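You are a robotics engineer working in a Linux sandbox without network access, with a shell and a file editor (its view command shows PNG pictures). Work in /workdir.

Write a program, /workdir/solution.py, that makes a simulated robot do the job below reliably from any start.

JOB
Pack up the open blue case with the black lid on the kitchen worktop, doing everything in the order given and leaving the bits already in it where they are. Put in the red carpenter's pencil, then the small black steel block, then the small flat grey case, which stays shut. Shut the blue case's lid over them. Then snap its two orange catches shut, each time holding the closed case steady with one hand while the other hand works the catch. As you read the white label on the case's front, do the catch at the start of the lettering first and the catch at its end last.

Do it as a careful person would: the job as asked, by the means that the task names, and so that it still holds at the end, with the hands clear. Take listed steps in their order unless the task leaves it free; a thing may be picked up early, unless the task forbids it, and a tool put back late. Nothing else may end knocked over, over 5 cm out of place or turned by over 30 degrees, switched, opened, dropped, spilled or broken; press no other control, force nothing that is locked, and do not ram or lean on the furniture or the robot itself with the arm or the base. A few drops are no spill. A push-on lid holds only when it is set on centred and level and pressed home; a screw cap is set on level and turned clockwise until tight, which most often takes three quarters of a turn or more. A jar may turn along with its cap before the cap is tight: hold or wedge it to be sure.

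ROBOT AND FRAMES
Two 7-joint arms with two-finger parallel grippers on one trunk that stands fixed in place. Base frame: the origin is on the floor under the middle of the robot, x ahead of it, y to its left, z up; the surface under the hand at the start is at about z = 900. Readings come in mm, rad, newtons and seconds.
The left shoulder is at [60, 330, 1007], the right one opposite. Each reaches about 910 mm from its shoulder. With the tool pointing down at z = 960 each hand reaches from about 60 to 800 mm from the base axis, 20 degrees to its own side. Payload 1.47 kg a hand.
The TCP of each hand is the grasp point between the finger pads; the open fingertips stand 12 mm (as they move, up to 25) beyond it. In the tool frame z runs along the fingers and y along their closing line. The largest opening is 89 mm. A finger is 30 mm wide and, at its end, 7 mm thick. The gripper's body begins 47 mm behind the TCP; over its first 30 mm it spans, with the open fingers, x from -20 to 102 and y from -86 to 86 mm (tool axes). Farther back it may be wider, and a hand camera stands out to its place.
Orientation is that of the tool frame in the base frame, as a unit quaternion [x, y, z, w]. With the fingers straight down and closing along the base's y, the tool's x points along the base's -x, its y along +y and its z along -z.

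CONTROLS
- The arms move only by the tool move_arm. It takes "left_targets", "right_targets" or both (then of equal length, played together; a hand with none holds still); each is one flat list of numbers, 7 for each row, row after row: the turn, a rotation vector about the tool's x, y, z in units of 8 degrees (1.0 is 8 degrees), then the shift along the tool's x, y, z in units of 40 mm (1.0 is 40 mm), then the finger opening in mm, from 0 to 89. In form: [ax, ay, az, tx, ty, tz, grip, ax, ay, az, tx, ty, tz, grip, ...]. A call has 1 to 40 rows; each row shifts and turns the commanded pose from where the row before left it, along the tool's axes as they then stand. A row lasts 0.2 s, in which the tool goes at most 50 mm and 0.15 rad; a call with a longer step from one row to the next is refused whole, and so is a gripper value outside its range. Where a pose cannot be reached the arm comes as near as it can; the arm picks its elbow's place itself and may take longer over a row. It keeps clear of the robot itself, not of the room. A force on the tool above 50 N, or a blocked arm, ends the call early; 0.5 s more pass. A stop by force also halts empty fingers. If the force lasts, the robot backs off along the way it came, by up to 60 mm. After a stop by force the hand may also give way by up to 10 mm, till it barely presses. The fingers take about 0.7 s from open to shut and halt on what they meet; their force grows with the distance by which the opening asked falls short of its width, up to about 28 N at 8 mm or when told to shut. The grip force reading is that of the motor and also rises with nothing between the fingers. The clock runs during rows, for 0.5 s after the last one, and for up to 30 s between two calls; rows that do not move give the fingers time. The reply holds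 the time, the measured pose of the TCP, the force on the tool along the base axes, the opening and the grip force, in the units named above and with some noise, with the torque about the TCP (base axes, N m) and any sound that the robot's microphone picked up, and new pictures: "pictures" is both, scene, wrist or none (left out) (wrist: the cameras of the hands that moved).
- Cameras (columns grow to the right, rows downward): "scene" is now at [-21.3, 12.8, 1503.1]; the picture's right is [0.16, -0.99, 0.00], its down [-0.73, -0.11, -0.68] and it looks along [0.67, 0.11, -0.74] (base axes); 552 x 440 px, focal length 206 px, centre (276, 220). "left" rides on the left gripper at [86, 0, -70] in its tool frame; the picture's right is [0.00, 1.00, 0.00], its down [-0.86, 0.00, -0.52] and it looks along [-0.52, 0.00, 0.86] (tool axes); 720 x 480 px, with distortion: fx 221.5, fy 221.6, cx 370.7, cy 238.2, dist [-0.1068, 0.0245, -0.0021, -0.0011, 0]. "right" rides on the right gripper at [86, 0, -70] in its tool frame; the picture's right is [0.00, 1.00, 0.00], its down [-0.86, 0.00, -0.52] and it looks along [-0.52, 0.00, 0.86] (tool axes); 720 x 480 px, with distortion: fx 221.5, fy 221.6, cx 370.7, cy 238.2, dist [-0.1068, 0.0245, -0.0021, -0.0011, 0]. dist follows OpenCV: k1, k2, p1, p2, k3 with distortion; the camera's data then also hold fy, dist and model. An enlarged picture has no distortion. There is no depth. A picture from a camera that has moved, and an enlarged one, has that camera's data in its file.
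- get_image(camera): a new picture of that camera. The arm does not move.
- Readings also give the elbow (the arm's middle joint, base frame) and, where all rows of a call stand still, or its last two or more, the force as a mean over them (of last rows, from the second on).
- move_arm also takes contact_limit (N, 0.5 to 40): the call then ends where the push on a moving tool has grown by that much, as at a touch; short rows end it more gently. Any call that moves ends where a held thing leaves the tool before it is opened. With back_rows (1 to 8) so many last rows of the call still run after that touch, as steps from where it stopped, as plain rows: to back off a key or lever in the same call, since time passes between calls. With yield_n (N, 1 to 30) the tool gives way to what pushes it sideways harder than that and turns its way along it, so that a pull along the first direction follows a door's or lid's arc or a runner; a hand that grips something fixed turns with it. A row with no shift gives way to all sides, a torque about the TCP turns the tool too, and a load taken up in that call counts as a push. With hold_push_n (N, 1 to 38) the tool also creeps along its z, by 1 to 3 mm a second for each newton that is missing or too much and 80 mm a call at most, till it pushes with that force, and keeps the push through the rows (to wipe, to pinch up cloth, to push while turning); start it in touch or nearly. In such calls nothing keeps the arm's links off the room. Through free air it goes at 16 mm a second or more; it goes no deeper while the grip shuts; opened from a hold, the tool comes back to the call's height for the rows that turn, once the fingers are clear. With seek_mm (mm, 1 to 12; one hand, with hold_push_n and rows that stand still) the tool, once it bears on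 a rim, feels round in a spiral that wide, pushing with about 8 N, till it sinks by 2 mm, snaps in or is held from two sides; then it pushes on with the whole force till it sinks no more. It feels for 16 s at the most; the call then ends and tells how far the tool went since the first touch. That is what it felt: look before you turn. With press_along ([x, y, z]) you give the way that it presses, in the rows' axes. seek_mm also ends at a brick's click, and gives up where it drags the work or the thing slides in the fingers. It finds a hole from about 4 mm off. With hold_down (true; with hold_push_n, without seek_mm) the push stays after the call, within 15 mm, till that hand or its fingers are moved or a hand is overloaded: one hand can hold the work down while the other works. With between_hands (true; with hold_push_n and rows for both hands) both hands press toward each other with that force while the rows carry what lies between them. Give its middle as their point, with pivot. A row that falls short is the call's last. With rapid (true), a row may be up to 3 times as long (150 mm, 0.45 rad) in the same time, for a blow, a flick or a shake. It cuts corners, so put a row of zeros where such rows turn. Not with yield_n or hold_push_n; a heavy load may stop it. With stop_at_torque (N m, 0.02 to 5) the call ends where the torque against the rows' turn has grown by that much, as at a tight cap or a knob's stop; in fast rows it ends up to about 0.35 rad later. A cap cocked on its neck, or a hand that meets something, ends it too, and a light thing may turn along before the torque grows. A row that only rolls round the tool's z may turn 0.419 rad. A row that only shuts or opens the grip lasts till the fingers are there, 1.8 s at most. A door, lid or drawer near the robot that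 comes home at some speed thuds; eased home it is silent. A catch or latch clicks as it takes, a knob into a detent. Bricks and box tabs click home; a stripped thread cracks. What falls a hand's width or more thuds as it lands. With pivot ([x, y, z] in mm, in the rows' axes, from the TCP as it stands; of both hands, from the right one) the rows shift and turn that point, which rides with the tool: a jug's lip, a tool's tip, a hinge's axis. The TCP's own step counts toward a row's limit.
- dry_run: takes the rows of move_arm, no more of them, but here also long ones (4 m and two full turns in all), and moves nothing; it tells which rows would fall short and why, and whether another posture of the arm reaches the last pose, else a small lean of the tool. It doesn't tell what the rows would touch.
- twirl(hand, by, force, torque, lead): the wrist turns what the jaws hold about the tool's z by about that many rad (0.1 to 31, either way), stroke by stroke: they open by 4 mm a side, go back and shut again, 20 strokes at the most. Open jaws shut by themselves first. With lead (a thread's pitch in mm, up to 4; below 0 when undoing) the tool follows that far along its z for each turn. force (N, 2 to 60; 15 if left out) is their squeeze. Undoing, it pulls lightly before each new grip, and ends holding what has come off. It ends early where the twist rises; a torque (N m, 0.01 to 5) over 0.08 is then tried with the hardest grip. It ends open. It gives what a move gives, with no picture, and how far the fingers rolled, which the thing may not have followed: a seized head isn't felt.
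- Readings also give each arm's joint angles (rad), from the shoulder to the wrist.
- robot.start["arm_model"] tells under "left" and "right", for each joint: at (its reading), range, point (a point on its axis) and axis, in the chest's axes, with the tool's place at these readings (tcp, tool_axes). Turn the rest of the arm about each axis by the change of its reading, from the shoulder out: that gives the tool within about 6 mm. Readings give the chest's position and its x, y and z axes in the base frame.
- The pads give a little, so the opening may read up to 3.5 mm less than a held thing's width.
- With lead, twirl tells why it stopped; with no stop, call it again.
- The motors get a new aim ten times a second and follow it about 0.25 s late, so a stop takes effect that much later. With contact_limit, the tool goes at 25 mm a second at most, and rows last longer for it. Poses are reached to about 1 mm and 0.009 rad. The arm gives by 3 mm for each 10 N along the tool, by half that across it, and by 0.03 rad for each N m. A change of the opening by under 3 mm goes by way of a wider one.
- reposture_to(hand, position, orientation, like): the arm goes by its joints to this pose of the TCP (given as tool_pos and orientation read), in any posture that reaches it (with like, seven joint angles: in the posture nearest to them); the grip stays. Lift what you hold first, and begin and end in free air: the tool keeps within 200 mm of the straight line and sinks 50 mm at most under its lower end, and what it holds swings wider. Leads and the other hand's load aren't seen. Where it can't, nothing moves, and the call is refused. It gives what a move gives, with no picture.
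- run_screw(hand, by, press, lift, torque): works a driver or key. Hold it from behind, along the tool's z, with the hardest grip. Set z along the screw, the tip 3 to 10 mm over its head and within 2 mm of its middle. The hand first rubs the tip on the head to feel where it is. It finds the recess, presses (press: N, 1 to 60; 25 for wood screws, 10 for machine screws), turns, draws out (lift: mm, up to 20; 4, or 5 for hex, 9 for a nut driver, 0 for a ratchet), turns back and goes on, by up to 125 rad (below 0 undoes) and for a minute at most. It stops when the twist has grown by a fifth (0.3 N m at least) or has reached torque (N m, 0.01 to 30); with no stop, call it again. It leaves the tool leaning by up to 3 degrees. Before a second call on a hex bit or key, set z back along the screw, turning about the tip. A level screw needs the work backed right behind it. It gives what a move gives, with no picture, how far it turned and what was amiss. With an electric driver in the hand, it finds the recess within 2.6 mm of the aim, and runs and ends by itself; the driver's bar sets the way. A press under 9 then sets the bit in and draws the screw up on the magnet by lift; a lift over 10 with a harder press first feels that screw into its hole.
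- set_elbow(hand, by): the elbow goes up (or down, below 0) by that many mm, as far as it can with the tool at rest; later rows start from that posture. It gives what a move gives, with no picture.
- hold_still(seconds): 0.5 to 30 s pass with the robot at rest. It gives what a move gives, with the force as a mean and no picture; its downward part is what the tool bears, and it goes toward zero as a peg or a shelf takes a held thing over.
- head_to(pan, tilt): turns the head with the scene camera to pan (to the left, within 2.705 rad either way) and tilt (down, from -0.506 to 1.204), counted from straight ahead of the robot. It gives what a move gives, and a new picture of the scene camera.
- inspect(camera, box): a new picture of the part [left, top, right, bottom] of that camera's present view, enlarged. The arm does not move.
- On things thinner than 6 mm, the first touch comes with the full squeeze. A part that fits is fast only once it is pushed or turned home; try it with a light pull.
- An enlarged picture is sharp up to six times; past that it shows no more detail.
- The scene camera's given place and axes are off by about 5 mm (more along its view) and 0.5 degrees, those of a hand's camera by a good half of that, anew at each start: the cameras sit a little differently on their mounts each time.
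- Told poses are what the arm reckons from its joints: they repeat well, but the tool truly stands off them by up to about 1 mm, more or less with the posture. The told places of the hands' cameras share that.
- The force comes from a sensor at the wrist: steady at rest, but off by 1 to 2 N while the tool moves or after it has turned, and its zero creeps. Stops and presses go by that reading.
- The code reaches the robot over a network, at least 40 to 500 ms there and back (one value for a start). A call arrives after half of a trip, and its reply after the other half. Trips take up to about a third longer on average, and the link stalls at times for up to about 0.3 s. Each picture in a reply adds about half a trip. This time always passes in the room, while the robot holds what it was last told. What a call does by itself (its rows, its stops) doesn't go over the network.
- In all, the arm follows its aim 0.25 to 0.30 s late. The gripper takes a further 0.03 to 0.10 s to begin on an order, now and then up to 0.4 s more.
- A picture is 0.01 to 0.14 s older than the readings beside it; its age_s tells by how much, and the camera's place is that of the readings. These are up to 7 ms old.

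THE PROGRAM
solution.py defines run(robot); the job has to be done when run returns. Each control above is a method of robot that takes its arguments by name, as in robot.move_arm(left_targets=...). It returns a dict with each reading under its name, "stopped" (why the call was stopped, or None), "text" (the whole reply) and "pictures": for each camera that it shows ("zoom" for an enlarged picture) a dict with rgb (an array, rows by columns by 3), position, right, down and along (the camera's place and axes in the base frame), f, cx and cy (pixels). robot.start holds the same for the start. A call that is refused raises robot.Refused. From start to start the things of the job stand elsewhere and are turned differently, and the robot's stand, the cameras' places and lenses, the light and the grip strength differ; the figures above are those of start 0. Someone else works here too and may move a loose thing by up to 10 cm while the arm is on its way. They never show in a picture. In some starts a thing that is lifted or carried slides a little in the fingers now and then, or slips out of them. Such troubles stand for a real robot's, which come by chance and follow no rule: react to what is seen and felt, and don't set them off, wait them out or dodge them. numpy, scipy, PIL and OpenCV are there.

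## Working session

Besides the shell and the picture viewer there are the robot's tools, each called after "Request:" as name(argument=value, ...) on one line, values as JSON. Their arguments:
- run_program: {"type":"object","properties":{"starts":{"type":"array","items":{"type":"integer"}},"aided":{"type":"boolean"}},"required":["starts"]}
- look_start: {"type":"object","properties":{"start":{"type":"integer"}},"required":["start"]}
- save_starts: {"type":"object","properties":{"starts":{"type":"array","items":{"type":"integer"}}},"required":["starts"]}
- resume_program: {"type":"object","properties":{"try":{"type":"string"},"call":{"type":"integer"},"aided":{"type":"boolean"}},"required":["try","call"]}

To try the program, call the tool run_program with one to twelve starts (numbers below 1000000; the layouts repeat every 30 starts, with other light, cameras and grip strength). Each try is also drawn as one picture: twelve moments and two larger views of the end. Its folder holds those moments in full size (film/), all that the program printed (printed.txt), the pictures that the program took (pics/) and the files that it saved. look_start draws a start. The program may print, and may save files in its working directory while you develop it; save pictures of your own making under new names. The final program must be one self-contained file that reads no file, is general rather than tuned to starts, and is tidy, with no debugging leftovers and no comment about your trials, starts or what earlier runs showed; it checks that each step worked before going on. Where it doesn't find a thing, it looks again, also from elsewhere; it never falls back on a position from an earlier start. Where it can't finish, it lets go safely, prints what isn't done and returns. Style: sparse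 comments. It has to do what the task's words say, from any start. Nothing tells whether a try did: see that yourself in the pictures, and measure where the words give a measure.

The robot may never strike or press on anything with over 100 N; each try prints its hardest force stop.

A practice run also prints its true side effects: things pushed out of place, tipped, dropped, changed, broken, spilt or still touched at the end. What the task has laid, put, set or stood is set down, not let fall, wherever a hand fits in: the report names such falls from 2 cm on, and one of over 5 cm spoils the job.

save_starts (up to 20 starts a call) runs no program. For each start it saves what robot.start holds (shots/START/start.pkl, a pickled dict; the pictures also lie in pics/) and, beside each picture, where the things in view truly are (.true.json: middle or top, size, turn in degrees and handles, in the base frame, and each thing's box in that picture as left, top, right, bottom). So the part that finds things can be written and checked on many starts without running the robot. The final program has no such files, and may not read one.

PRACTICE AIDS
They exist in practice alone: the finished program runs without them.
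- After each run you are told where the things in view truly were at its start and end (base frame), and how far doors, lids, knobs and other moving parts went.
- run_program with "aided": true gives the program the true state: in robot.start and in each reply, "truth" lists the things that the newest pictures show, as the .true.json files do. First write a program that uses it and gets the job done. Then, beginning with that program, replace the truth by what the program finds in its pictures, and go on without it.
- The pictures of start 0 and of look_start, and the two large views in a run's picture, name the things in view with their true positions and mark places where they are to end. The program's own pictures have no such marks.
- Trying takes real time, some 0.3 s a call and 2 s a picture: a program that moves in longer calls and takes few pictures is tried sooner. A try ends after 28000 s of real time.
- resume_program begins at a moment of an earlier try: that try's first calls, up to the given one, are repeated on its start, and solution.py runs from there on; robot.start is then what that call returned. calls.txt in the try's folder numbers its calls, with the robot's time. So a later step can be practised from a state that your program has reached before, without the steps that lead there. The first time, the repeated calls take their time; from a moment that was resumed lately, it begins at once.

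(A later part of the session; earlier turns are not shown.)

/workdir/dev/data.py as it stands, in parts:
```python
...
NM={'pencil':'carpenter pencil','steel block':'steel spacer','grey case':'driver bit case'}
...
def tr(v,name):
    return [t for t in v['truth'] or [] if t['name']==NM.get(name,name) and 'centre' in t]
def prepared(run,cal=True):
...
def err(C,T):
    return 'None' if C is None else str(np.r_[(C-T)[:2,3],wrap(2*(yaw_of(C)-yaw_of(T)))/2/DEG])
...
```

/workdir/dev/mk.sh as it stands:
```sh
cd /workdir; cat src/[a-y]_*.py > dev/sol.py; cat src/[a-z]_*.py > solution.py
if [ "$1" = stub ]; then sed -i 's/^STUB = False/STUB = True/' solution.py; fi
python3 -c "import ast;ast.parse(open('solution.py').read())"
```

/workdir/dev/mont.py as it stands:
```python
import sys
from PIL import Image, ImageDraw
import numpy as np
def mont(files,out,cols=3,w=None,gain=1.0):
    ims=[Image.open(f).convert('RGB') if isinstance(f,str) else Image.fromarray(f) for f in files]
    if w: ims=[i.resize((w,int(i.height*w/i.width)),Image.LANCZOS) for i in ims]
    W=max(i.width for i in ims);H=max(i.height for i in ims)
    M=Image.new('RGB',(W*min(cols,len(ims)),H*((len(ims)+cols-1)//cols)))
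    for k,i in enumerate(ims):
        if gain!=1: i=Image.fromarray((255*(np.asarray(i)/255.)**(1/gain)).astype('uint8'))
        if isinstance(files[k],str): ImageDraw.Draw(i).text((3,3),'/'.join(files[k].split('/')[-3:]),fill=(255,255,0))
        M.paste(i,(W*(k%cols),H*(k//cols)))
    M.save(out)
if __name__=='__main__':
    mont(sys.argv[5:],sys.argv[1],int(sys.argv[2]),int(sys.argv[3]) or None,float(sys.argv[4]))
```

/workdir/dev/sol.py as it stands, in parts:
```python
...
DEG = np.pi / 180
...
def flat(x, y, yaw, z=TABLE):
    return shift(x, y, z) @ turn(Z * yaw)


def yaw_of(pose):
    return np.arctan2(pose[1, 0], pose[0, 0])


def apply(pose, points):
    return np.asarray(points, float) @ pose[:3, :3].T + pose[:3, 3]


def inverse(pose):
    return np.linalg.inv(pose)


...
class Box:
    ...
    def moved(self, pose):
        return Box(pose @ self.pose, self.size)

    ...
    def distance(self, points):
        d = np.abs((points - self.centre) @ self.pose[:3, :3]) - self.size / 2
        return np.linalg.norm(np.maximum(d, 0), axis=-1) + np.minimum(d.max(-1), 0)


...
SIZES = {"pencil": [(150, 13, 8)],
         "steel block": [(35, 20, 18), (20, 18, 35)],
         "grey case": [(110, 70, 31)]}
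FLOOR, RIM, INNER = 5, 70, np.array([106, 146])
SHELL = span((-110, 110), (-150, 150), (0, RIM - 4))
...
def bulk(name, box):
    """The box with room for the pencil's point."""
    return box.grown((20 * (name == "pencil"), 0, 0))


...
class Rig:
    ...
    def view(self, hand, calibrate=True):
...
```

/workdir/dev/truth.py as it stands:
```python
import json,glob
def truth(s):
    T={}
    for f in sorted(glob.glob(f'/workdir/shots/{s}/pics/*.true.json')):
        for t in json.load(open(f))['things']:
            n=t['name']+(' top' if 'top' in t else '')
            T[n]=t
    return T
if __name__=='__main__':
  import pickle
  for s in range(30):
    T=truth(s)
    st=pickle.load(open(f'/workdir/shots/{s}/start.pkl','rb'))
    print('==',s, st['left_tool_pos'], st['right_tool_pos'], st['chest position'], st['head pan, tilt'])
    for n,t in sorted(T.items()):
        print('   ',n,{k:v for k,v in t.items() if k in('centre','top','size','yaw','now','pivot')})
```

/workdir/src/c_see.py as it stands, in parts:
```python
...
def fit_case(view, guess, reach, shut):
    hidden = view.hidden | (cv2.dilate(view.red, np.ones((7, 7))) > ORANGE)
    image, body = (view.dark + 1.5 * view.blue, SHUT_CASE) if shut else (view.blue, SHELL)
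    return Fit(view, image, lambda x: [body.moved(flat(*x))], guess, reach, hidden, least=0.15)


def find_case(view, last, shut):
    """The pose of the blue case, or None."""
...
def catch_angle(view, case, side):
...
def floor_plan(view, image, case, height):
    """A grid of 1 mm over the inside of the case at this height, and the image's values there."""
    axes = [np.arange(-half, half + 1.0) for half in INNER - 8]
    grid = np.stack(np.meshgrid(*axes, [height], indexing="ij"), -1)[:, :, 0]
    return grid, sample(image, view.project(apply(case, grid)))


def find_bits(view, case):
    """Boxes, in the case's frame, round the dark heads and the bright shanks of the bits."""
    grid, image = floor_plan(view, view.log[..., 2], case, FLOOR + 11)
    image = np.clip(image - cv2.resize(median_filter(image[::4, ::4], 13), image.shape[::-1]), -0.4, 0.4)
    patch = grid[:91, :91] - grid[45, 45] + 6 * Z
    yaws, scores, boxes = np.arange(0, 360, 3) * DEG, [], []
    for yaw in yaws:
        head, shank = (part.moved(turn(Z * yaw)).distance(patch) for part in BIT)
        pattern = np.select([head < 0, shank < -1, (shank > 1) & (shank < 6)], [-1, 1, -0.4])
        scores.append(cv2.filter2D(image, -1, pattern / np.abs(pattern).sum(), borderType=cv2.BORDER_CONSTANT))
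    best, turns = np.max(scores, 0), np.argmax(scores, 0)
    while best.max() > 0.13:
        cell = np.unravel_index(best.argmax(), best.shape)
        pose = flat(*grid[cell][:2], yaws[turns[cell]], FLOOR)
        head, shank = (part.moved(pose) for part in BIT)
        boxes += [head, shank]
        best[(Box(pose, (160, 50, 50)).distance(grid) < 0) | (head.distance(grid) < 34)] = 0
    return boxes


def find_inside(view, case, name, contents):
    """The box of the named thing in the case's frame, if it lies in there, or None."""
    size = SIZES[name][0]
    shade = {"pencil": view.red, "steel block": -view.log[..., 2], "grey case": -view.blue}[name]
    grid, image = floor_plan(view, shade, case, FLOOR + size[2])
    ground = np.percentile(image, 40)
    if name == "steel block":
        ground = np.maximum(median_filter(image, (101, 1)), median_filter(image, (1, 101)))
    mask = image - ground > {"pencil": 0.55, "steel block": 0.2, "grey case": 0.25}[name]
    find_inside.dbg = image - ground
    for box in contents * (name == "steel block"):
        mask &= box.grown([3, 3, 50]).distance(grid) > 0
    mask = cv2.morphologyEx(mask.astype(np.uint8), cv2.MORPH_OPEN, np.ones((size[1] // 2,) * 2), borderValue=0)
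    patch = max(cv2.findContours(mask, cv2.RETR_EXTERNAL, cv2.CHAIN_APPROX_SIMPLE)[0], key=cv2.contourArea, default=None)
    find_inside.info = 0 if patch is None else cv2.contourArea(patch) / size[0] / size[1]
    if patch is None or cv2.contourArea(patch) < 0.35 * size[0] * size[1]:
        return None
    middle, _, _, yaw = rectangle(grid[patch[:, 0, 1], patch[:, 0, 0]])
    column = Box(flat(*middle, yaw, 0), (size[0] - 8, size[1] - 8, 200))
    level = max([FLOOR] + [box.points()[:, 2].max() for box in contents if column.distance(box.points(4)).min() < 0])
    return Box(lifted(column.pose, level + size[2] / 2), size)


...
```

View /workdir/dev/m.png

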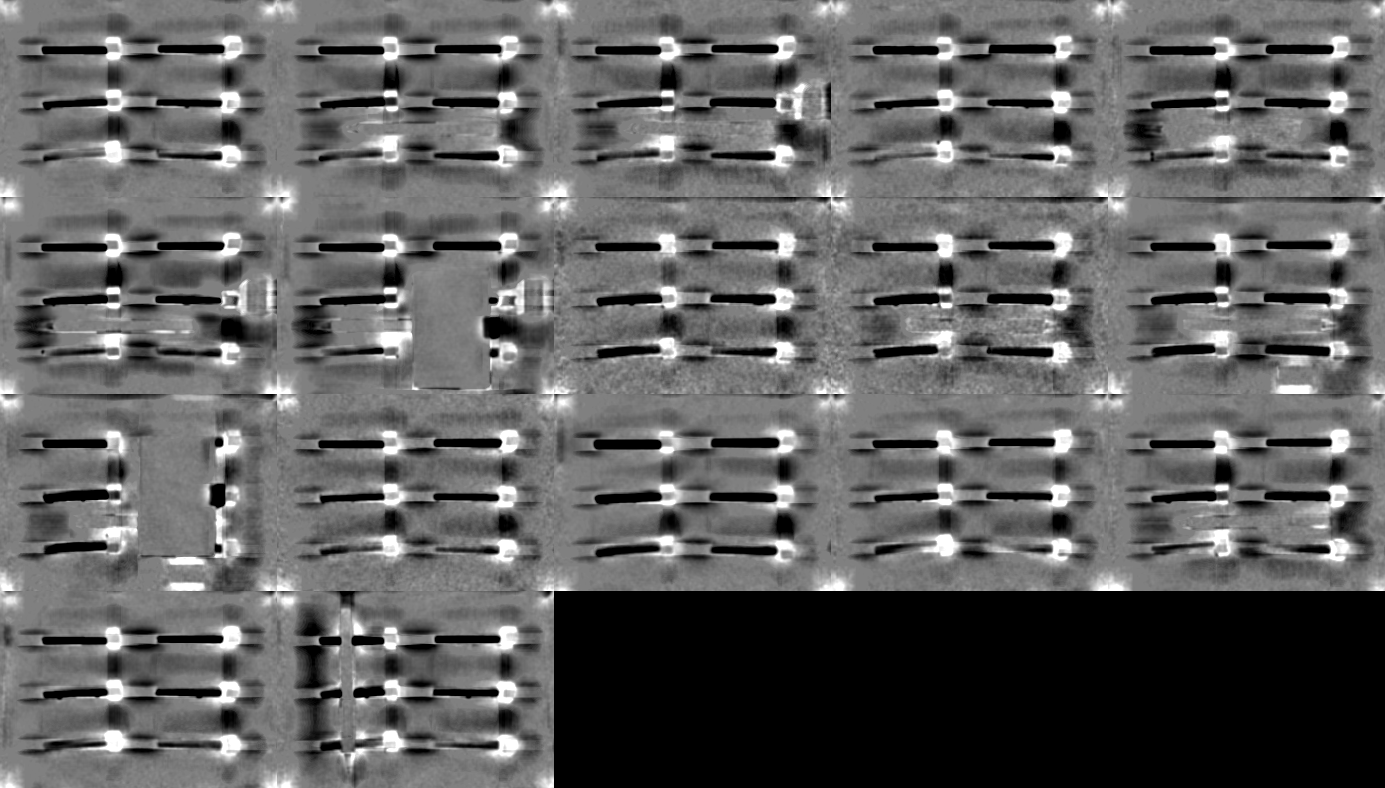

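```bash
cd /workdir/dev; cat > v6.py <<'E'
from data import *
import sys
ims=[]
for r in sys.argv[1:]:
  ref=None
  for v,w in prepared(r):
    C=v['C']
    if v['w'].endswith('look_inside') and not v['held'] and v['lid']:
        c=find_case(w,C,False)
        g,d=floor_plan(w,w.blue,c,FLOOR+15); d=cv2.GaussianBlur(d,(0,0),2)
        g,k=floor_plan(w,w.log[...,2],c,FLOOR+15); k=cv2.GaussianBlur(k,(0,0),2); k=k-np.median(k)
        if ref is None: ref=d,k; continue
        if len(v['packed'])>2: continue
        e=d/np.median(d)-ref[0]/np.median(ref[0]);
        print(v['id'],np.median(d),np.median(ref[0]))
        f=lambda a:np.dstack([np.clip(a[::-1,::-1],0,255).astype(np.uint8)]*3)
        ims+=[f(d*250),f(128-e*250),f(128-(k-ref[1])*250)]
mont(ims,'m.png',6)
E
python3 v6.py ../runs/009_start0 ../runs/010_start{2,9,15,16,23,28}
```

```text
009_start0/037_left 0.6293954 0.64386606
009_start0/064_right 0.6034636 0.64386606
010_start2/037_left 0.744296 0.74459785
010_start2/063_right 0.5636994 0.74459785
010_start9/037_left 0.525779 0.54727846
010_start9/063_right 0.61212075 0.54727846
010_start23/036_left 0.5646821 0.5750809
010_start28/037_left 0.4824902 0.5003179
```

View /workdir/dev/m.png

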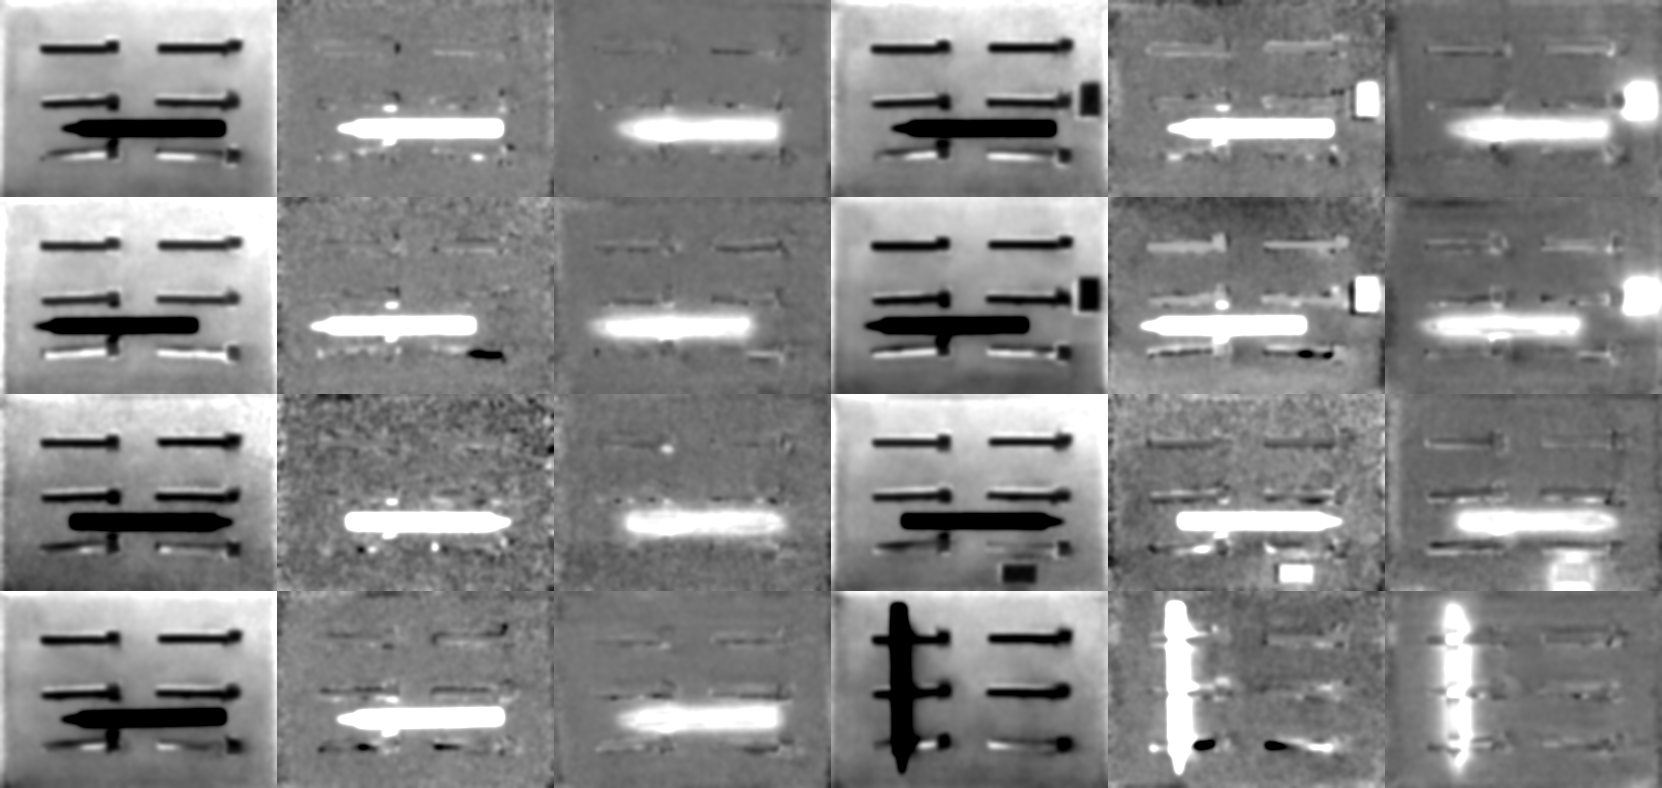

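```bash
cd /workdir && python3 - <<'E'
p='src/c_see.py';s=open(p).read()
old=s[s.index('def find_inside('):s.index('    for box in contents * (name')]
new='''def find_inside(view, case, name, contents):
    """The box of the named thing in the case's frame, if it lies in there, or None."""
    size = SIZES[name][0]
    grid, image = floor_plan(view, view.red if name == "pencil" else -view.blue, case, FLOOR + size[2])
    image = cv2.GaussianBlur(image, (0, 0), 1.5)
    ground = backdrop(image) if name == "steel block" else np.percentile(image, 40)
    mask = image - ground > {"pencil": 0.55, "steel block": 0.14, "grey case": 0.25}[name]
    find_inside.dbg = image - ground
'''
s=s.replace(old,new)
s=s.replace('''    image = np.clip(image - cv2.resize(median_filter(image[::4, ::4], 13), image.shape[::-1]), -0.4, 0.4)
''','''    image = np.clip(image - backdrop(image), -0.4, 0.4)
''')
s=s.replace('''def find_bits(''','''def backdrop(plan):
    return cv2.resize(median_filter(plan[::4, ::4], 13), plan.shape[::-1])


def find_bits(''')
open(p,'w').write(s)
E
sh dev/mk.sh; cd dev; cat > v6.py <<'E'
from data import *
import sys
ims=[]
for r in sys.argv[1:]:
  bits=[]
  for v,w in prepared(r):
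    C=v['C']
    if v['w'].endswith('look_inside') and not v['held'] and v['lid']:
        c=find_case(w,C,False)
        if not bits: bits=find_bits(w,c)
        cont=list(bits);o=''
        for n in NM:
          b=find_inside(w,c,n,cont); t=tr(v,n); ins=bool(t) and SHELL.moved(C).distance(np.array(t[0]['centre']))<0
          o+=f" | {n[:3]} {ins} {find_inside.info:.2f} {b and t and err(c@b.pose,flat(*t[0]['centre'][:2],t[0]['yaw']*DEG)) or ''}"
          if b: cont.append(bulk(n,b))
          if n!='pencil' and v['packed']:
            d=find_inside.dbg[::-1,::-1]
            ims.append(np.dstack([np.clip(128+d*300,0,255).astype(np.uint8)]*3))
        print(v['id'],o)
mont(ims,'m.png',6)
E
python3 v6.py ../runs/009_start0 ../runs/010_start{2,9,15,16,23,28}
```

```text
009_start0/010_left  | pen False 0.00  | ste False 0.00  | gre False 0.00 
009_start0/037_left  | pen True 1.09 [ 0.4 -8.2  0.2] | ste False 0.00  | gre False 0.00 
009_start0/064_right  | pen True 1.12 [ 1.3 -8.8  0.1] | ste True 0.98 [2.5 1.7 0.1] | gre False 0.00 
010_start2/010_left  | pen False 0.00  | ste False 0.00  | gre False 0.00 
010_start2/037_left  | pen True 1.14 [-1.2 -7.5 -0.2] | ste False 0.00  | gre False 0.00 
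010_start2/063_right  | pen True 1.08 [-1.5 -8.9 -0.1] | ste True 1.02 [ 3.9  0.4 -0.1] | gre False 0.00 
010_start2/087_right  | pen True 0.65 [-1.6 21.6 -0.1] | ste True 1.02 [ 3.3  1.  -0.1] | gre True 1.41 [-0.4 10.7 -0.1]
010_start9/010_left  | pen False 0.00  | ste False 0.00  | gre False 0.19 
010_start9/037_left  | pen True 1.14 [-1.4 10.6  0. ] | ste False 0.00  | gre False 0.17 
010_start9/063_right  | pen True 1.06 [-2.3 10.9  0.1] | ste True 0.73 [-0.3  1.   0.1] | gre False 0.31 
010_start9/087_right  | pen True 0.48 [-6.5 50.9  0.1] | ste True 0.58 [-2.1  0.5  0.1] | gre True 1.34 [-14.3  -6.6   0.1]
010_start15/010_left  | pen False 0.00  | ste False 0.00  | gre False 0.00 
010_start16/010_left  | pen False 0.00  | ste False 0.00  | gre False 0.00 
010_start23/010_left  | pen False 0.00  | ste False 0.00  | gre False 0.00 
010_start23/036_left  | pen True 1.12 [  1.  -10.   -0.7] | ste False 0.00  | gre False 0.00 
010_start28/011_left  | pen False 0.00  | ste False 0.00  | gre False 0.00 
010_start28/037_left  | pen True 1.33 [12.2 -0.3  0.3] | ste False 0.00  | gre False 0.00 
```

View /workdir/dev/m.png

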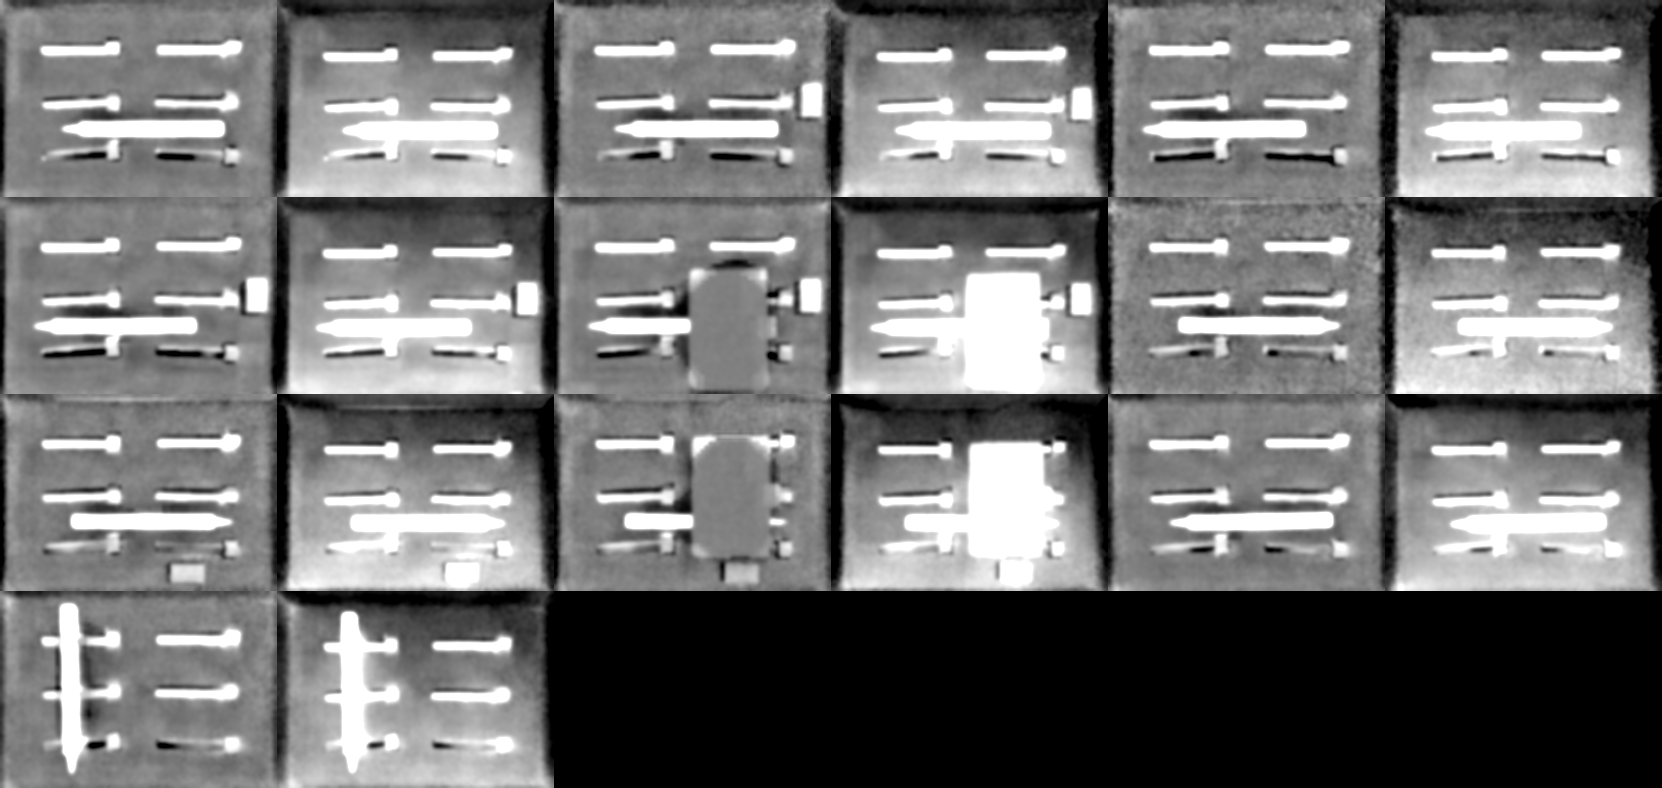

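```bash
cd /workdir && sed -i 's/else np.percentile(image, 40)$/else np.percentile(image, 35, axis=1, keepdims=True)/; s/"grey case": 0.25}\[name\]/"grey case": 0.17}[name]/' src/c_see.py && sh dev/mk.sh; cd dev; python3 v6.py ../runs/010_start{2,9,28} | cut -c1-150; cat v3.py; cat > v3.py <<'E'
from data import *
import sys
for r in sys.argv[1:]:
  for v,w in prepared(r):
    C=v['C']
    if C is None or v['held']: continue
    bl=np.median(floor_plan(w,w.blue,C,RIM)[1])
    if v['lid']:
        if v['w'].endswith('look_inside'): print(v['id'],'open',round(bl,2))
        continue
    f=fit_case(w,[*C[:2,3]+[4,-4],yaw_of(C)],10,True)
    def ca(s):
        try: return round(catch_angle(w,C,s)/DEG)
        except Exception: return None
    print(v['id'],v['w'],apply(inverse(C),v['tool'][:3,3]).round(),'blue',round(bl,2),f'm{f.match:.2f} s{f.seen:.2f}',err(flat(*f.x),C),err(find_case(w,None,True),C),ca('left'),ca('right'))
E
python3 v3.py ../runs/010_start{2,9}
```

```text
010_start2/010_left  | pen False 0.00  | ste False 0.00  | gre False 0.00 
010_start2/037_left  | pen True 1.08 [ 1.  -8.  -0.7] | ste False 0.00  | gre False 0.00 
010_start2/063_right  | pen True 1.04 [ 1.  -9.5 -0.1] | ste True 1.02 [ 3.9  0.4 -0.1] | gre False 0.00 
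010_start2/087_right  | pen True 0.54 [ 1.4 21.1 -0.1] | ste True 1.02 [ 3.3  1.  -0.1] | gre True 0.80 [-15.6  -0.5  -0.1]
010_start9/010_left  | pen False 0.00  | ste False 0.00  | gre False 0.00 
010_start9/037_left  | pen True 1.07 [-1.4 11.1  0.6] | ste False 0.00  | gre False 0.00 
010_start9/063_right  | pen True 1.04 [-2.3 10.4  0.1] | ste True 0.73 [-0.3  1.   0.1] | gre False 0.00 
010_start9/087_right  | pen True 0.44 [-6.4 50.4  0.1] | ste True 0.58 [-2.1  0.5  0.1] | gre True 1.20 [ 1.7 -5.4  0.1]
010_start28/011_left  | pen False 0.00  | ste False 0.00  | gre False 0.00 
010_start28/037_left  | pen True 1.37 [13.2  0.6  0.6] | ste False 0.00  | gre False 0.19 
from data import *
import sys
for r in sys.argv[1:]:
  for v,w in prepared(r):
    C=v['C']; last=C@flat(2,-2,0.01,0)
    if v['w']=='survey.look_inside':
        c=find_case(w,last,False); B=find_bits(w,c)
        print(v['id'],err(c,C),[(*b.centre[:2].round().astype(int).tolist(),round(yaw_of(b.pose)/DEG)) for b in B[::2]],round(float(min(b.info for b in B[1::2])),2),round(float(B[-2].info),2))
    if not v['lid']:
        f=fit_case(w,[*last[:2,3],yaw_of(last)],10,True); o=[]
        for s in SIDE:
            try: o.append(round(catch_angle(w,C,s)/DEG))
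            except Failed: o.append(None)
        print(v['id'],v['w'],err(flat(*f.x),C),f'{f.match:.2f} {f.seen:.2f} {f.contrast:.2f}',err(find_case(w,None,True),C),o,[t['now'] for s in SIDE for t in tr(v,s+' case catch')])
010_start2/010_left open 0.91
010_start2/037_left open 0.91
010_start2/063_right open 0.73
010_start2/087_right open 0.72
010_start2/104_right shut_lid [-195.   -2.  123.] blue -0.06 m0.93 s0.84 [ 3.9 -0.4 -0.2] [ 4.  -0.4 -0.2] 45 45
010_start2/105_left shut_lid [-79. 214. 155.] blue 0.08 m0.90 s0.90 [ 2.3 -3.2 -0.3] None None None
010_start2/109_right shut_lid [-180.    0.  160.] blue -0.06 m0.86 s0.66 [ 3.4 -0.6 -0.2] [ 3.5 -0.6 -0.2] 45 45
010_start2/111_right snap [-55. -86. 143.] blue -0.06 m0.95 s0.53 [ 1.5  0.3 -0.3] None None None
010_start2/117_left snap [-202.   97.  153.] blue 0.14 m0.71 s0.52 [ 2.7 -1.  -0.9] [ 2.6 -1.  -0.9] 45 50
010_start2/119_left snap [-180.   96.   85.] blue 0.14 m0.69 s0.36 [ 1.6 -0.6 -0.8] None 45 45
010_start2/127_left snap [-204.   97.  154.] blue 0.13 m0.69 s0.53 [ 1.8 -0.6 -1. ] [ 1.8 -0.6 -1. ] 0 50
010_start2/132_left snap [-57.  85. 144.] blue 0.12 m0.96 s0.51 [-0.2 -0.  -0.6] None None 60
010_start2/138_right snap [-204.  -96.  154.] blue -0.07 m0.69 s0.48 [2.7 1.  0.3] None 0 50
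010_start2/140_right snap [-182.  -96.   84.] blue -0.07 m0.79 s0.40 [-5.7  4.4  3.1] None 0 50
010_start2/148_right snap [-204.  -96.  154.] blue -0.07 m0.70 s0.48 [3.3 0.8 0.1] None 0 0
010_start9/010_left open 0.71
010_start9/037_left open 0.71
010_start9/063_right open 0.78
010_start9/087_right open 0.76
010_start9/104_right shut_lid [-196.   -2.  122.] blue -0.0 m0.71 s0.87 [-2.1  1.2  0.2] [-2.1  1.3  0.2] 50 50
010_start9/105_left shut_lid [-79. 215. 154.] blue -0.11 m0.73 s0.91 [ 0.3 -4.8  0. ] None None None
010_start9/109_right shut_lid [-180.    0.  160.] blue 0.0 m0.59 s0.67 [0.8 0.6 0.1] None 50 50
010_start9/111_right snap [-55. -85. 144.] blue 0.01 m0.99 s0.51 [0.6 1.3 0. ] None None None
010_start9/117_left snap [-202.   96.  154.] blue -0.06 m0.71 s0.54 [ 2.2 -0.  -0.3] [ 2.2 -0.  -0.3] 50 50
010_start9/119_left snap [-182.   95.   83.] blue -0.08 m0.72 s0.39 [2.6 0.3 0.7] None 50 50
010_start9/127_left snap [-202.   97.  154.] blue -0.07 m0.72 s0.54 [ 2.5 -0.1 -0.2] [ 2.6 -0.1 -0.2] 0 50
010_start9/132_left snap [-56.  85. 144.] blue -0.07 m0.93 s0.53 [-0.4 -0.3  0.1] None None 55
010_start9/138_right snap [-203.  -96.  154.] blue -0.01 m0.61 s0.48 [1.  1.6 0.1] None 0 50
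010_start9/140_right snap [-182.  -95.   84.] blue -0.01 m0.74 s0.39 [ 5.5 -0.7 -2.3] None 0 55
010_start9/148_right snap [-204.  -96.  154.] blue -0.01 m0.60 s0.48 [0.7 1.3 0.3] None 0 0
```

```bash
cd /workdir && python3 dev/mont.py dev/m2.png 3 600 0.8 runs/010_start9/pics/{091_left,104_right,109_right,111_right,117_left,138_right}.png
```

```text
(no output)
```

View /workdir/dev/m2.png

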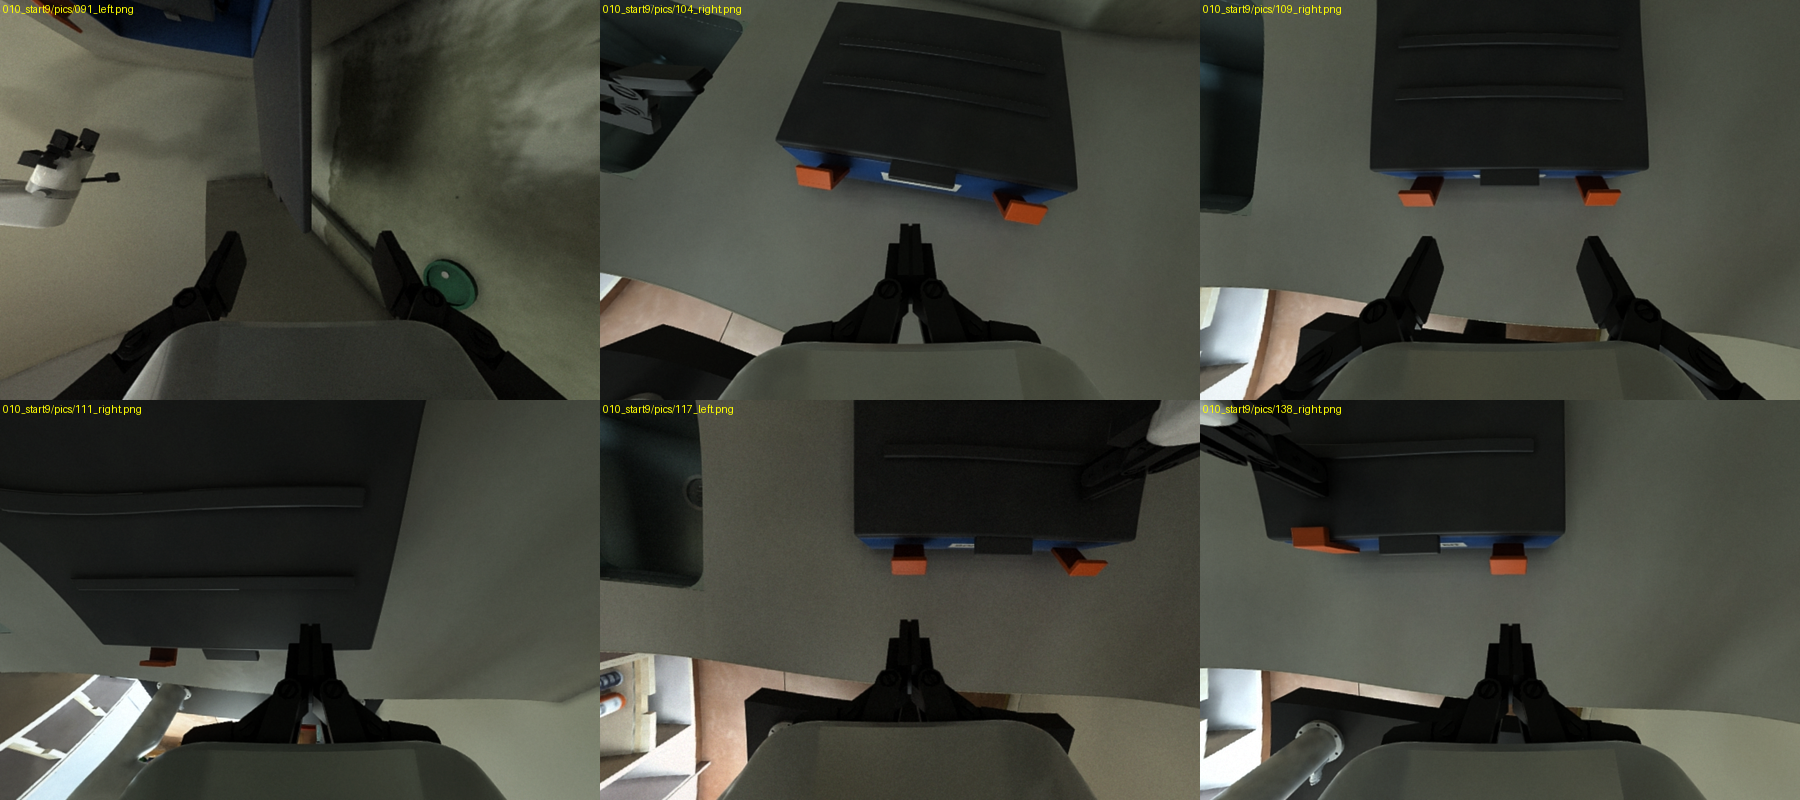

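```bash
cd /workdir/dev; python3 - <<'E'
from truth import truth
L=[(truth(s)['boring bit case']['centre'][:2],round(truth(s)['boring bit case']['yaw']+90),s) for s in range(30)]
print(*[f"{s}:({c[0]:.0f},{c[1]:.0f},{y})" for c,y,s in sorted(L)])
E
cat e2.py; head -c 1500 ../runs/005_start0/printed.txt; echo; head -c 900 ../runs/006_start0/printed.txt; cat kin.py | head -30
```

```text
15:(407,0,0) 23:(440,100,0) 13:(454,50,0) 1:(455,7,-3) 20:(465,50,0) 5:(472,0,0) 25:(478,50,0) 21:(480,122,2) 7:(491,50,0) 12:(498,50,0) 17:(509,0,0) 8:(512,-107,-3) 6:(536,-91,0) 27:(537,13,7) 4:(540,-96,0) 18:(540,-74,0) 14:(540,12,0) 0:(540,102,0) 26:(563,-25,-1) 11:(590,-57,0) 2:(603,62,-1) 24:(606,100,0) 19:(620,50,0) 28:(640,-144,0) 10:(640,-135,0) 22:(640,158,0) 29:(642,50,0) 16:(656,100,0) 3:(658,50,0) 9:(693,-27,6)

def still(b, h, grip, n=5, **kw):
    b.grip[h] = grip
    b.s = b.r.move_arm(**{h + "_targets": [0, 0, 0, 0, 0, 0, grip] * n}, **kw)


def run(robot):
    b = Bot(robot)
    b.go("right", ([350, -400, 1200], DOWN))
    b.s = robot.head_to(pan=0.0, tilt=0.8)
    c = b.s["pictures"]["scene"]
    b.keep(b.s, "head")
    M = c["position"] + 480 * c["along"]
    P = M + [0, -35, 0]
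    b.go("left", ([330, 150, 1200], rz(90 * D) @ DOWN))
    z = np.array([0, -1.0, 0])
    x = -unit(c["along"] * [1, 0, 1])
    R = np.c_[x, np.cross(z, x), z]
    b.go("left", (P, R))
    for g in (89, 76, 45, 25, 0):
        still(b, "left", g)
        r = zoom(b, "scene", c, M, 52, "x%d" % g)
        b.keep((r, b.s), "x%d" % g)
    r = zoom(b, "scene", c, M + [0, 130, 0], 110, "X")
    b.keep((r, b.s), "X")
    x = -unit(c["down"] * [1, 0, 1])
    R = np.c_[x, np.cross(z, x), z]
    b.go("left", (P, R))
    for g in (0, 89):
        still(b, "left", g)
        r = zoom(b, "scene", c, M + 30 * x, 52, "y%d" % g)
        b.keep((r, b.s), "y%d" % g)
    r = zoom(b, "scene", c, M + [0, 130, 0], 110, "Y")
    b.keep((r, b.s), "Y")
right t 2.1 at [350.1, -349.9, 1199.5] want [ 350 -350 1200] F [0.1, 0.4, 0.1] gap 88.8 q [0.553, -0.574, -0.363, 1.833, -0.199, 1.848, -2.953] el [-31.0, -407.9, 1279.8]
left t 3.5 at [329.9, 100.3, 1300.3] want [ 330  100 1300] F [0.0, 0.3, 0.4] gap 88.8 q [0.932, -0.091, -0.199, 1.114, -0.021, 2.119, -2.417] el [83.0, 316.1, 1302.9]
left t 6.5 at [330.3, 75.3, 1338.0] want [ 330.     0.  1450.9] F [-0.1, 0.3, 0.2] gap 88.8 q [0.862, 0.267, -0.215, 0.456, 0.084, 2.421, -2.421] el [151.0, 241.0, 1276.0]
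x89 [209, 171, 341, 270] {'position': array([  -5.4,   -0. , 1560.9]), 'right': array([-5.e-04, -1.e+00,  0.e+00]), 'down': array([-1.984e-01,  1.000e-04, -9.801e-01]), 'along': array([ 9.801e-01, -5.000e-04, -1.984e-01]), 'f': 863.3, 'cx': 280.2, 'cy': 217.9, 'age_s': 0.031, 'rgb': (440, 552, 3)}
x76 [209, 171, 341, 270] {'position': array([  -5.4,   -0. , 1560.9]), 'right': array([-5.e-04, -1.e+00,  0.e+00]), 'down': array([-1.984e-01,  1.000e-04, -9.801e-01]), 'along': array([ 9.801e-01, -5.000e-04, -1.984e-01]), 'f': 863.3, 'cx': 280.2, 'cy': 217.9, 'age_s': 0.024, 'rgb': (440, 552, 3)}
x45 [209, 171, 341, 270] {'position': array([  -5.4,   -0. , 1560.9]), 'right': array([-5.e-04, -1.e+00,  0.e+00]), 'down': array([-1.984e-01,  1.000e-04, -9.801e-01]), 'along': array([ 9.801e-01, -5.000e-04, -1.984e-01]), 'f': 863.3, 'cx': 280.2, 'cy': 217.9, 'age_s': 0.026, 'rgb': (440, 552, 3)}
x25 [209, 171, 341, 270] {'position': array([  -5.4,   -0. , 1560.9]), 'right': array([-5.e-0
right t 2.3 at [350.5, -399.5, 1199.6] want [ 350 -400 1200] F [0.0, 0.9, -0.1] gap 88.8 q [0.737, -0.644, -0.539, 1.803, -0.328, 1.894, -2.962] el [-25.0, -443.9, 1267.8]
left t 6.9 at [330.5, 150.8, 1199.9] want [ 330  150 1200] F [-0.6, 0.5, 0.4] gap 88.8 q [0.576, -0.41, 0.007, 1.761, 0.0, 1.792, -0.984] el [1.9, 367.0, 1296.9]
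left t 10.4 at [315.9, -35.7, 1161.9] want [ 316.1  -35.2 1161.6] F [-0.4, 0.1, 0.7] gap 88.8 q [2.009, -1.241, -0.862, 2.616, 1.264, -0.058, -2.838] el [208.9, 554.1, 1134.2]
x89 [224, 180, 328, 258] {'position': array([-1.8900e+01, -1.0000e-01,  1.5054e+03]), 'right': array([-8.e-04, -1.e+00,  0.e+00]), 'down': array([-7.162e-01,  6.000e-04, -6.979e-01]), 'along': array([ 6.979e-01, -5.000e-04, -7.162e-01]), 'f': 1095.7, 'cx': 276.0, 'cy': 225.3, 'age_s': 0.049, 'rgb': (440, 552, 3)}
x76 [224, 180, 328, 258] {'position': array([-1.8900e+01, -1.0000e-01,  1.5
def turn_about(axis, angle):
    x, y, z = axis
    K = np.array([[0, -z, y], [z, 0, -x], [-y, x, 0]])
    return np.eye(3) + np.sin(angle) * K + (1 - np.cos(angle)) * K @ K


class Arm:
    def __init__(self, start, hand):
        m = start["arm_model"][hand]
        C, c = np.array(start["chest axes"]).T, np.array(start["chest position"])
        self.at = np.array(m["at"])
        self.lo, self.hi = np.array(m["range"]).T
        self.point = np.array(m["point"]) @ C.T + c
        self.axis = np.array([unit(a) for a in m["axis"]]) @ C.T
        self.tcp = C @ m["tcp"] + c
        self.R = C @ np.array(m["tool_axes"]).T

    def fk(self, q):
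        R, t = np.eye(3), np.zeros(3)
        pts, axes = np.zeros((7, 3)), np.zeros((7, 3))
        for i in range(7):
            pts[i], axes[i] = R @ self.point[i] + t, R @ self.axis[i]
            R = R @ turn_about(self.axis[i], q[i] - self.at[i])
            t = pts[i] - R @ self.point[i]
        return R @ self.tcp + t, R @ self.R, pts, axes

    def ik(self, p, R, q, margin=0.1, iters=60):
        q = np.array(q, float)
        for i in range(iters):
```

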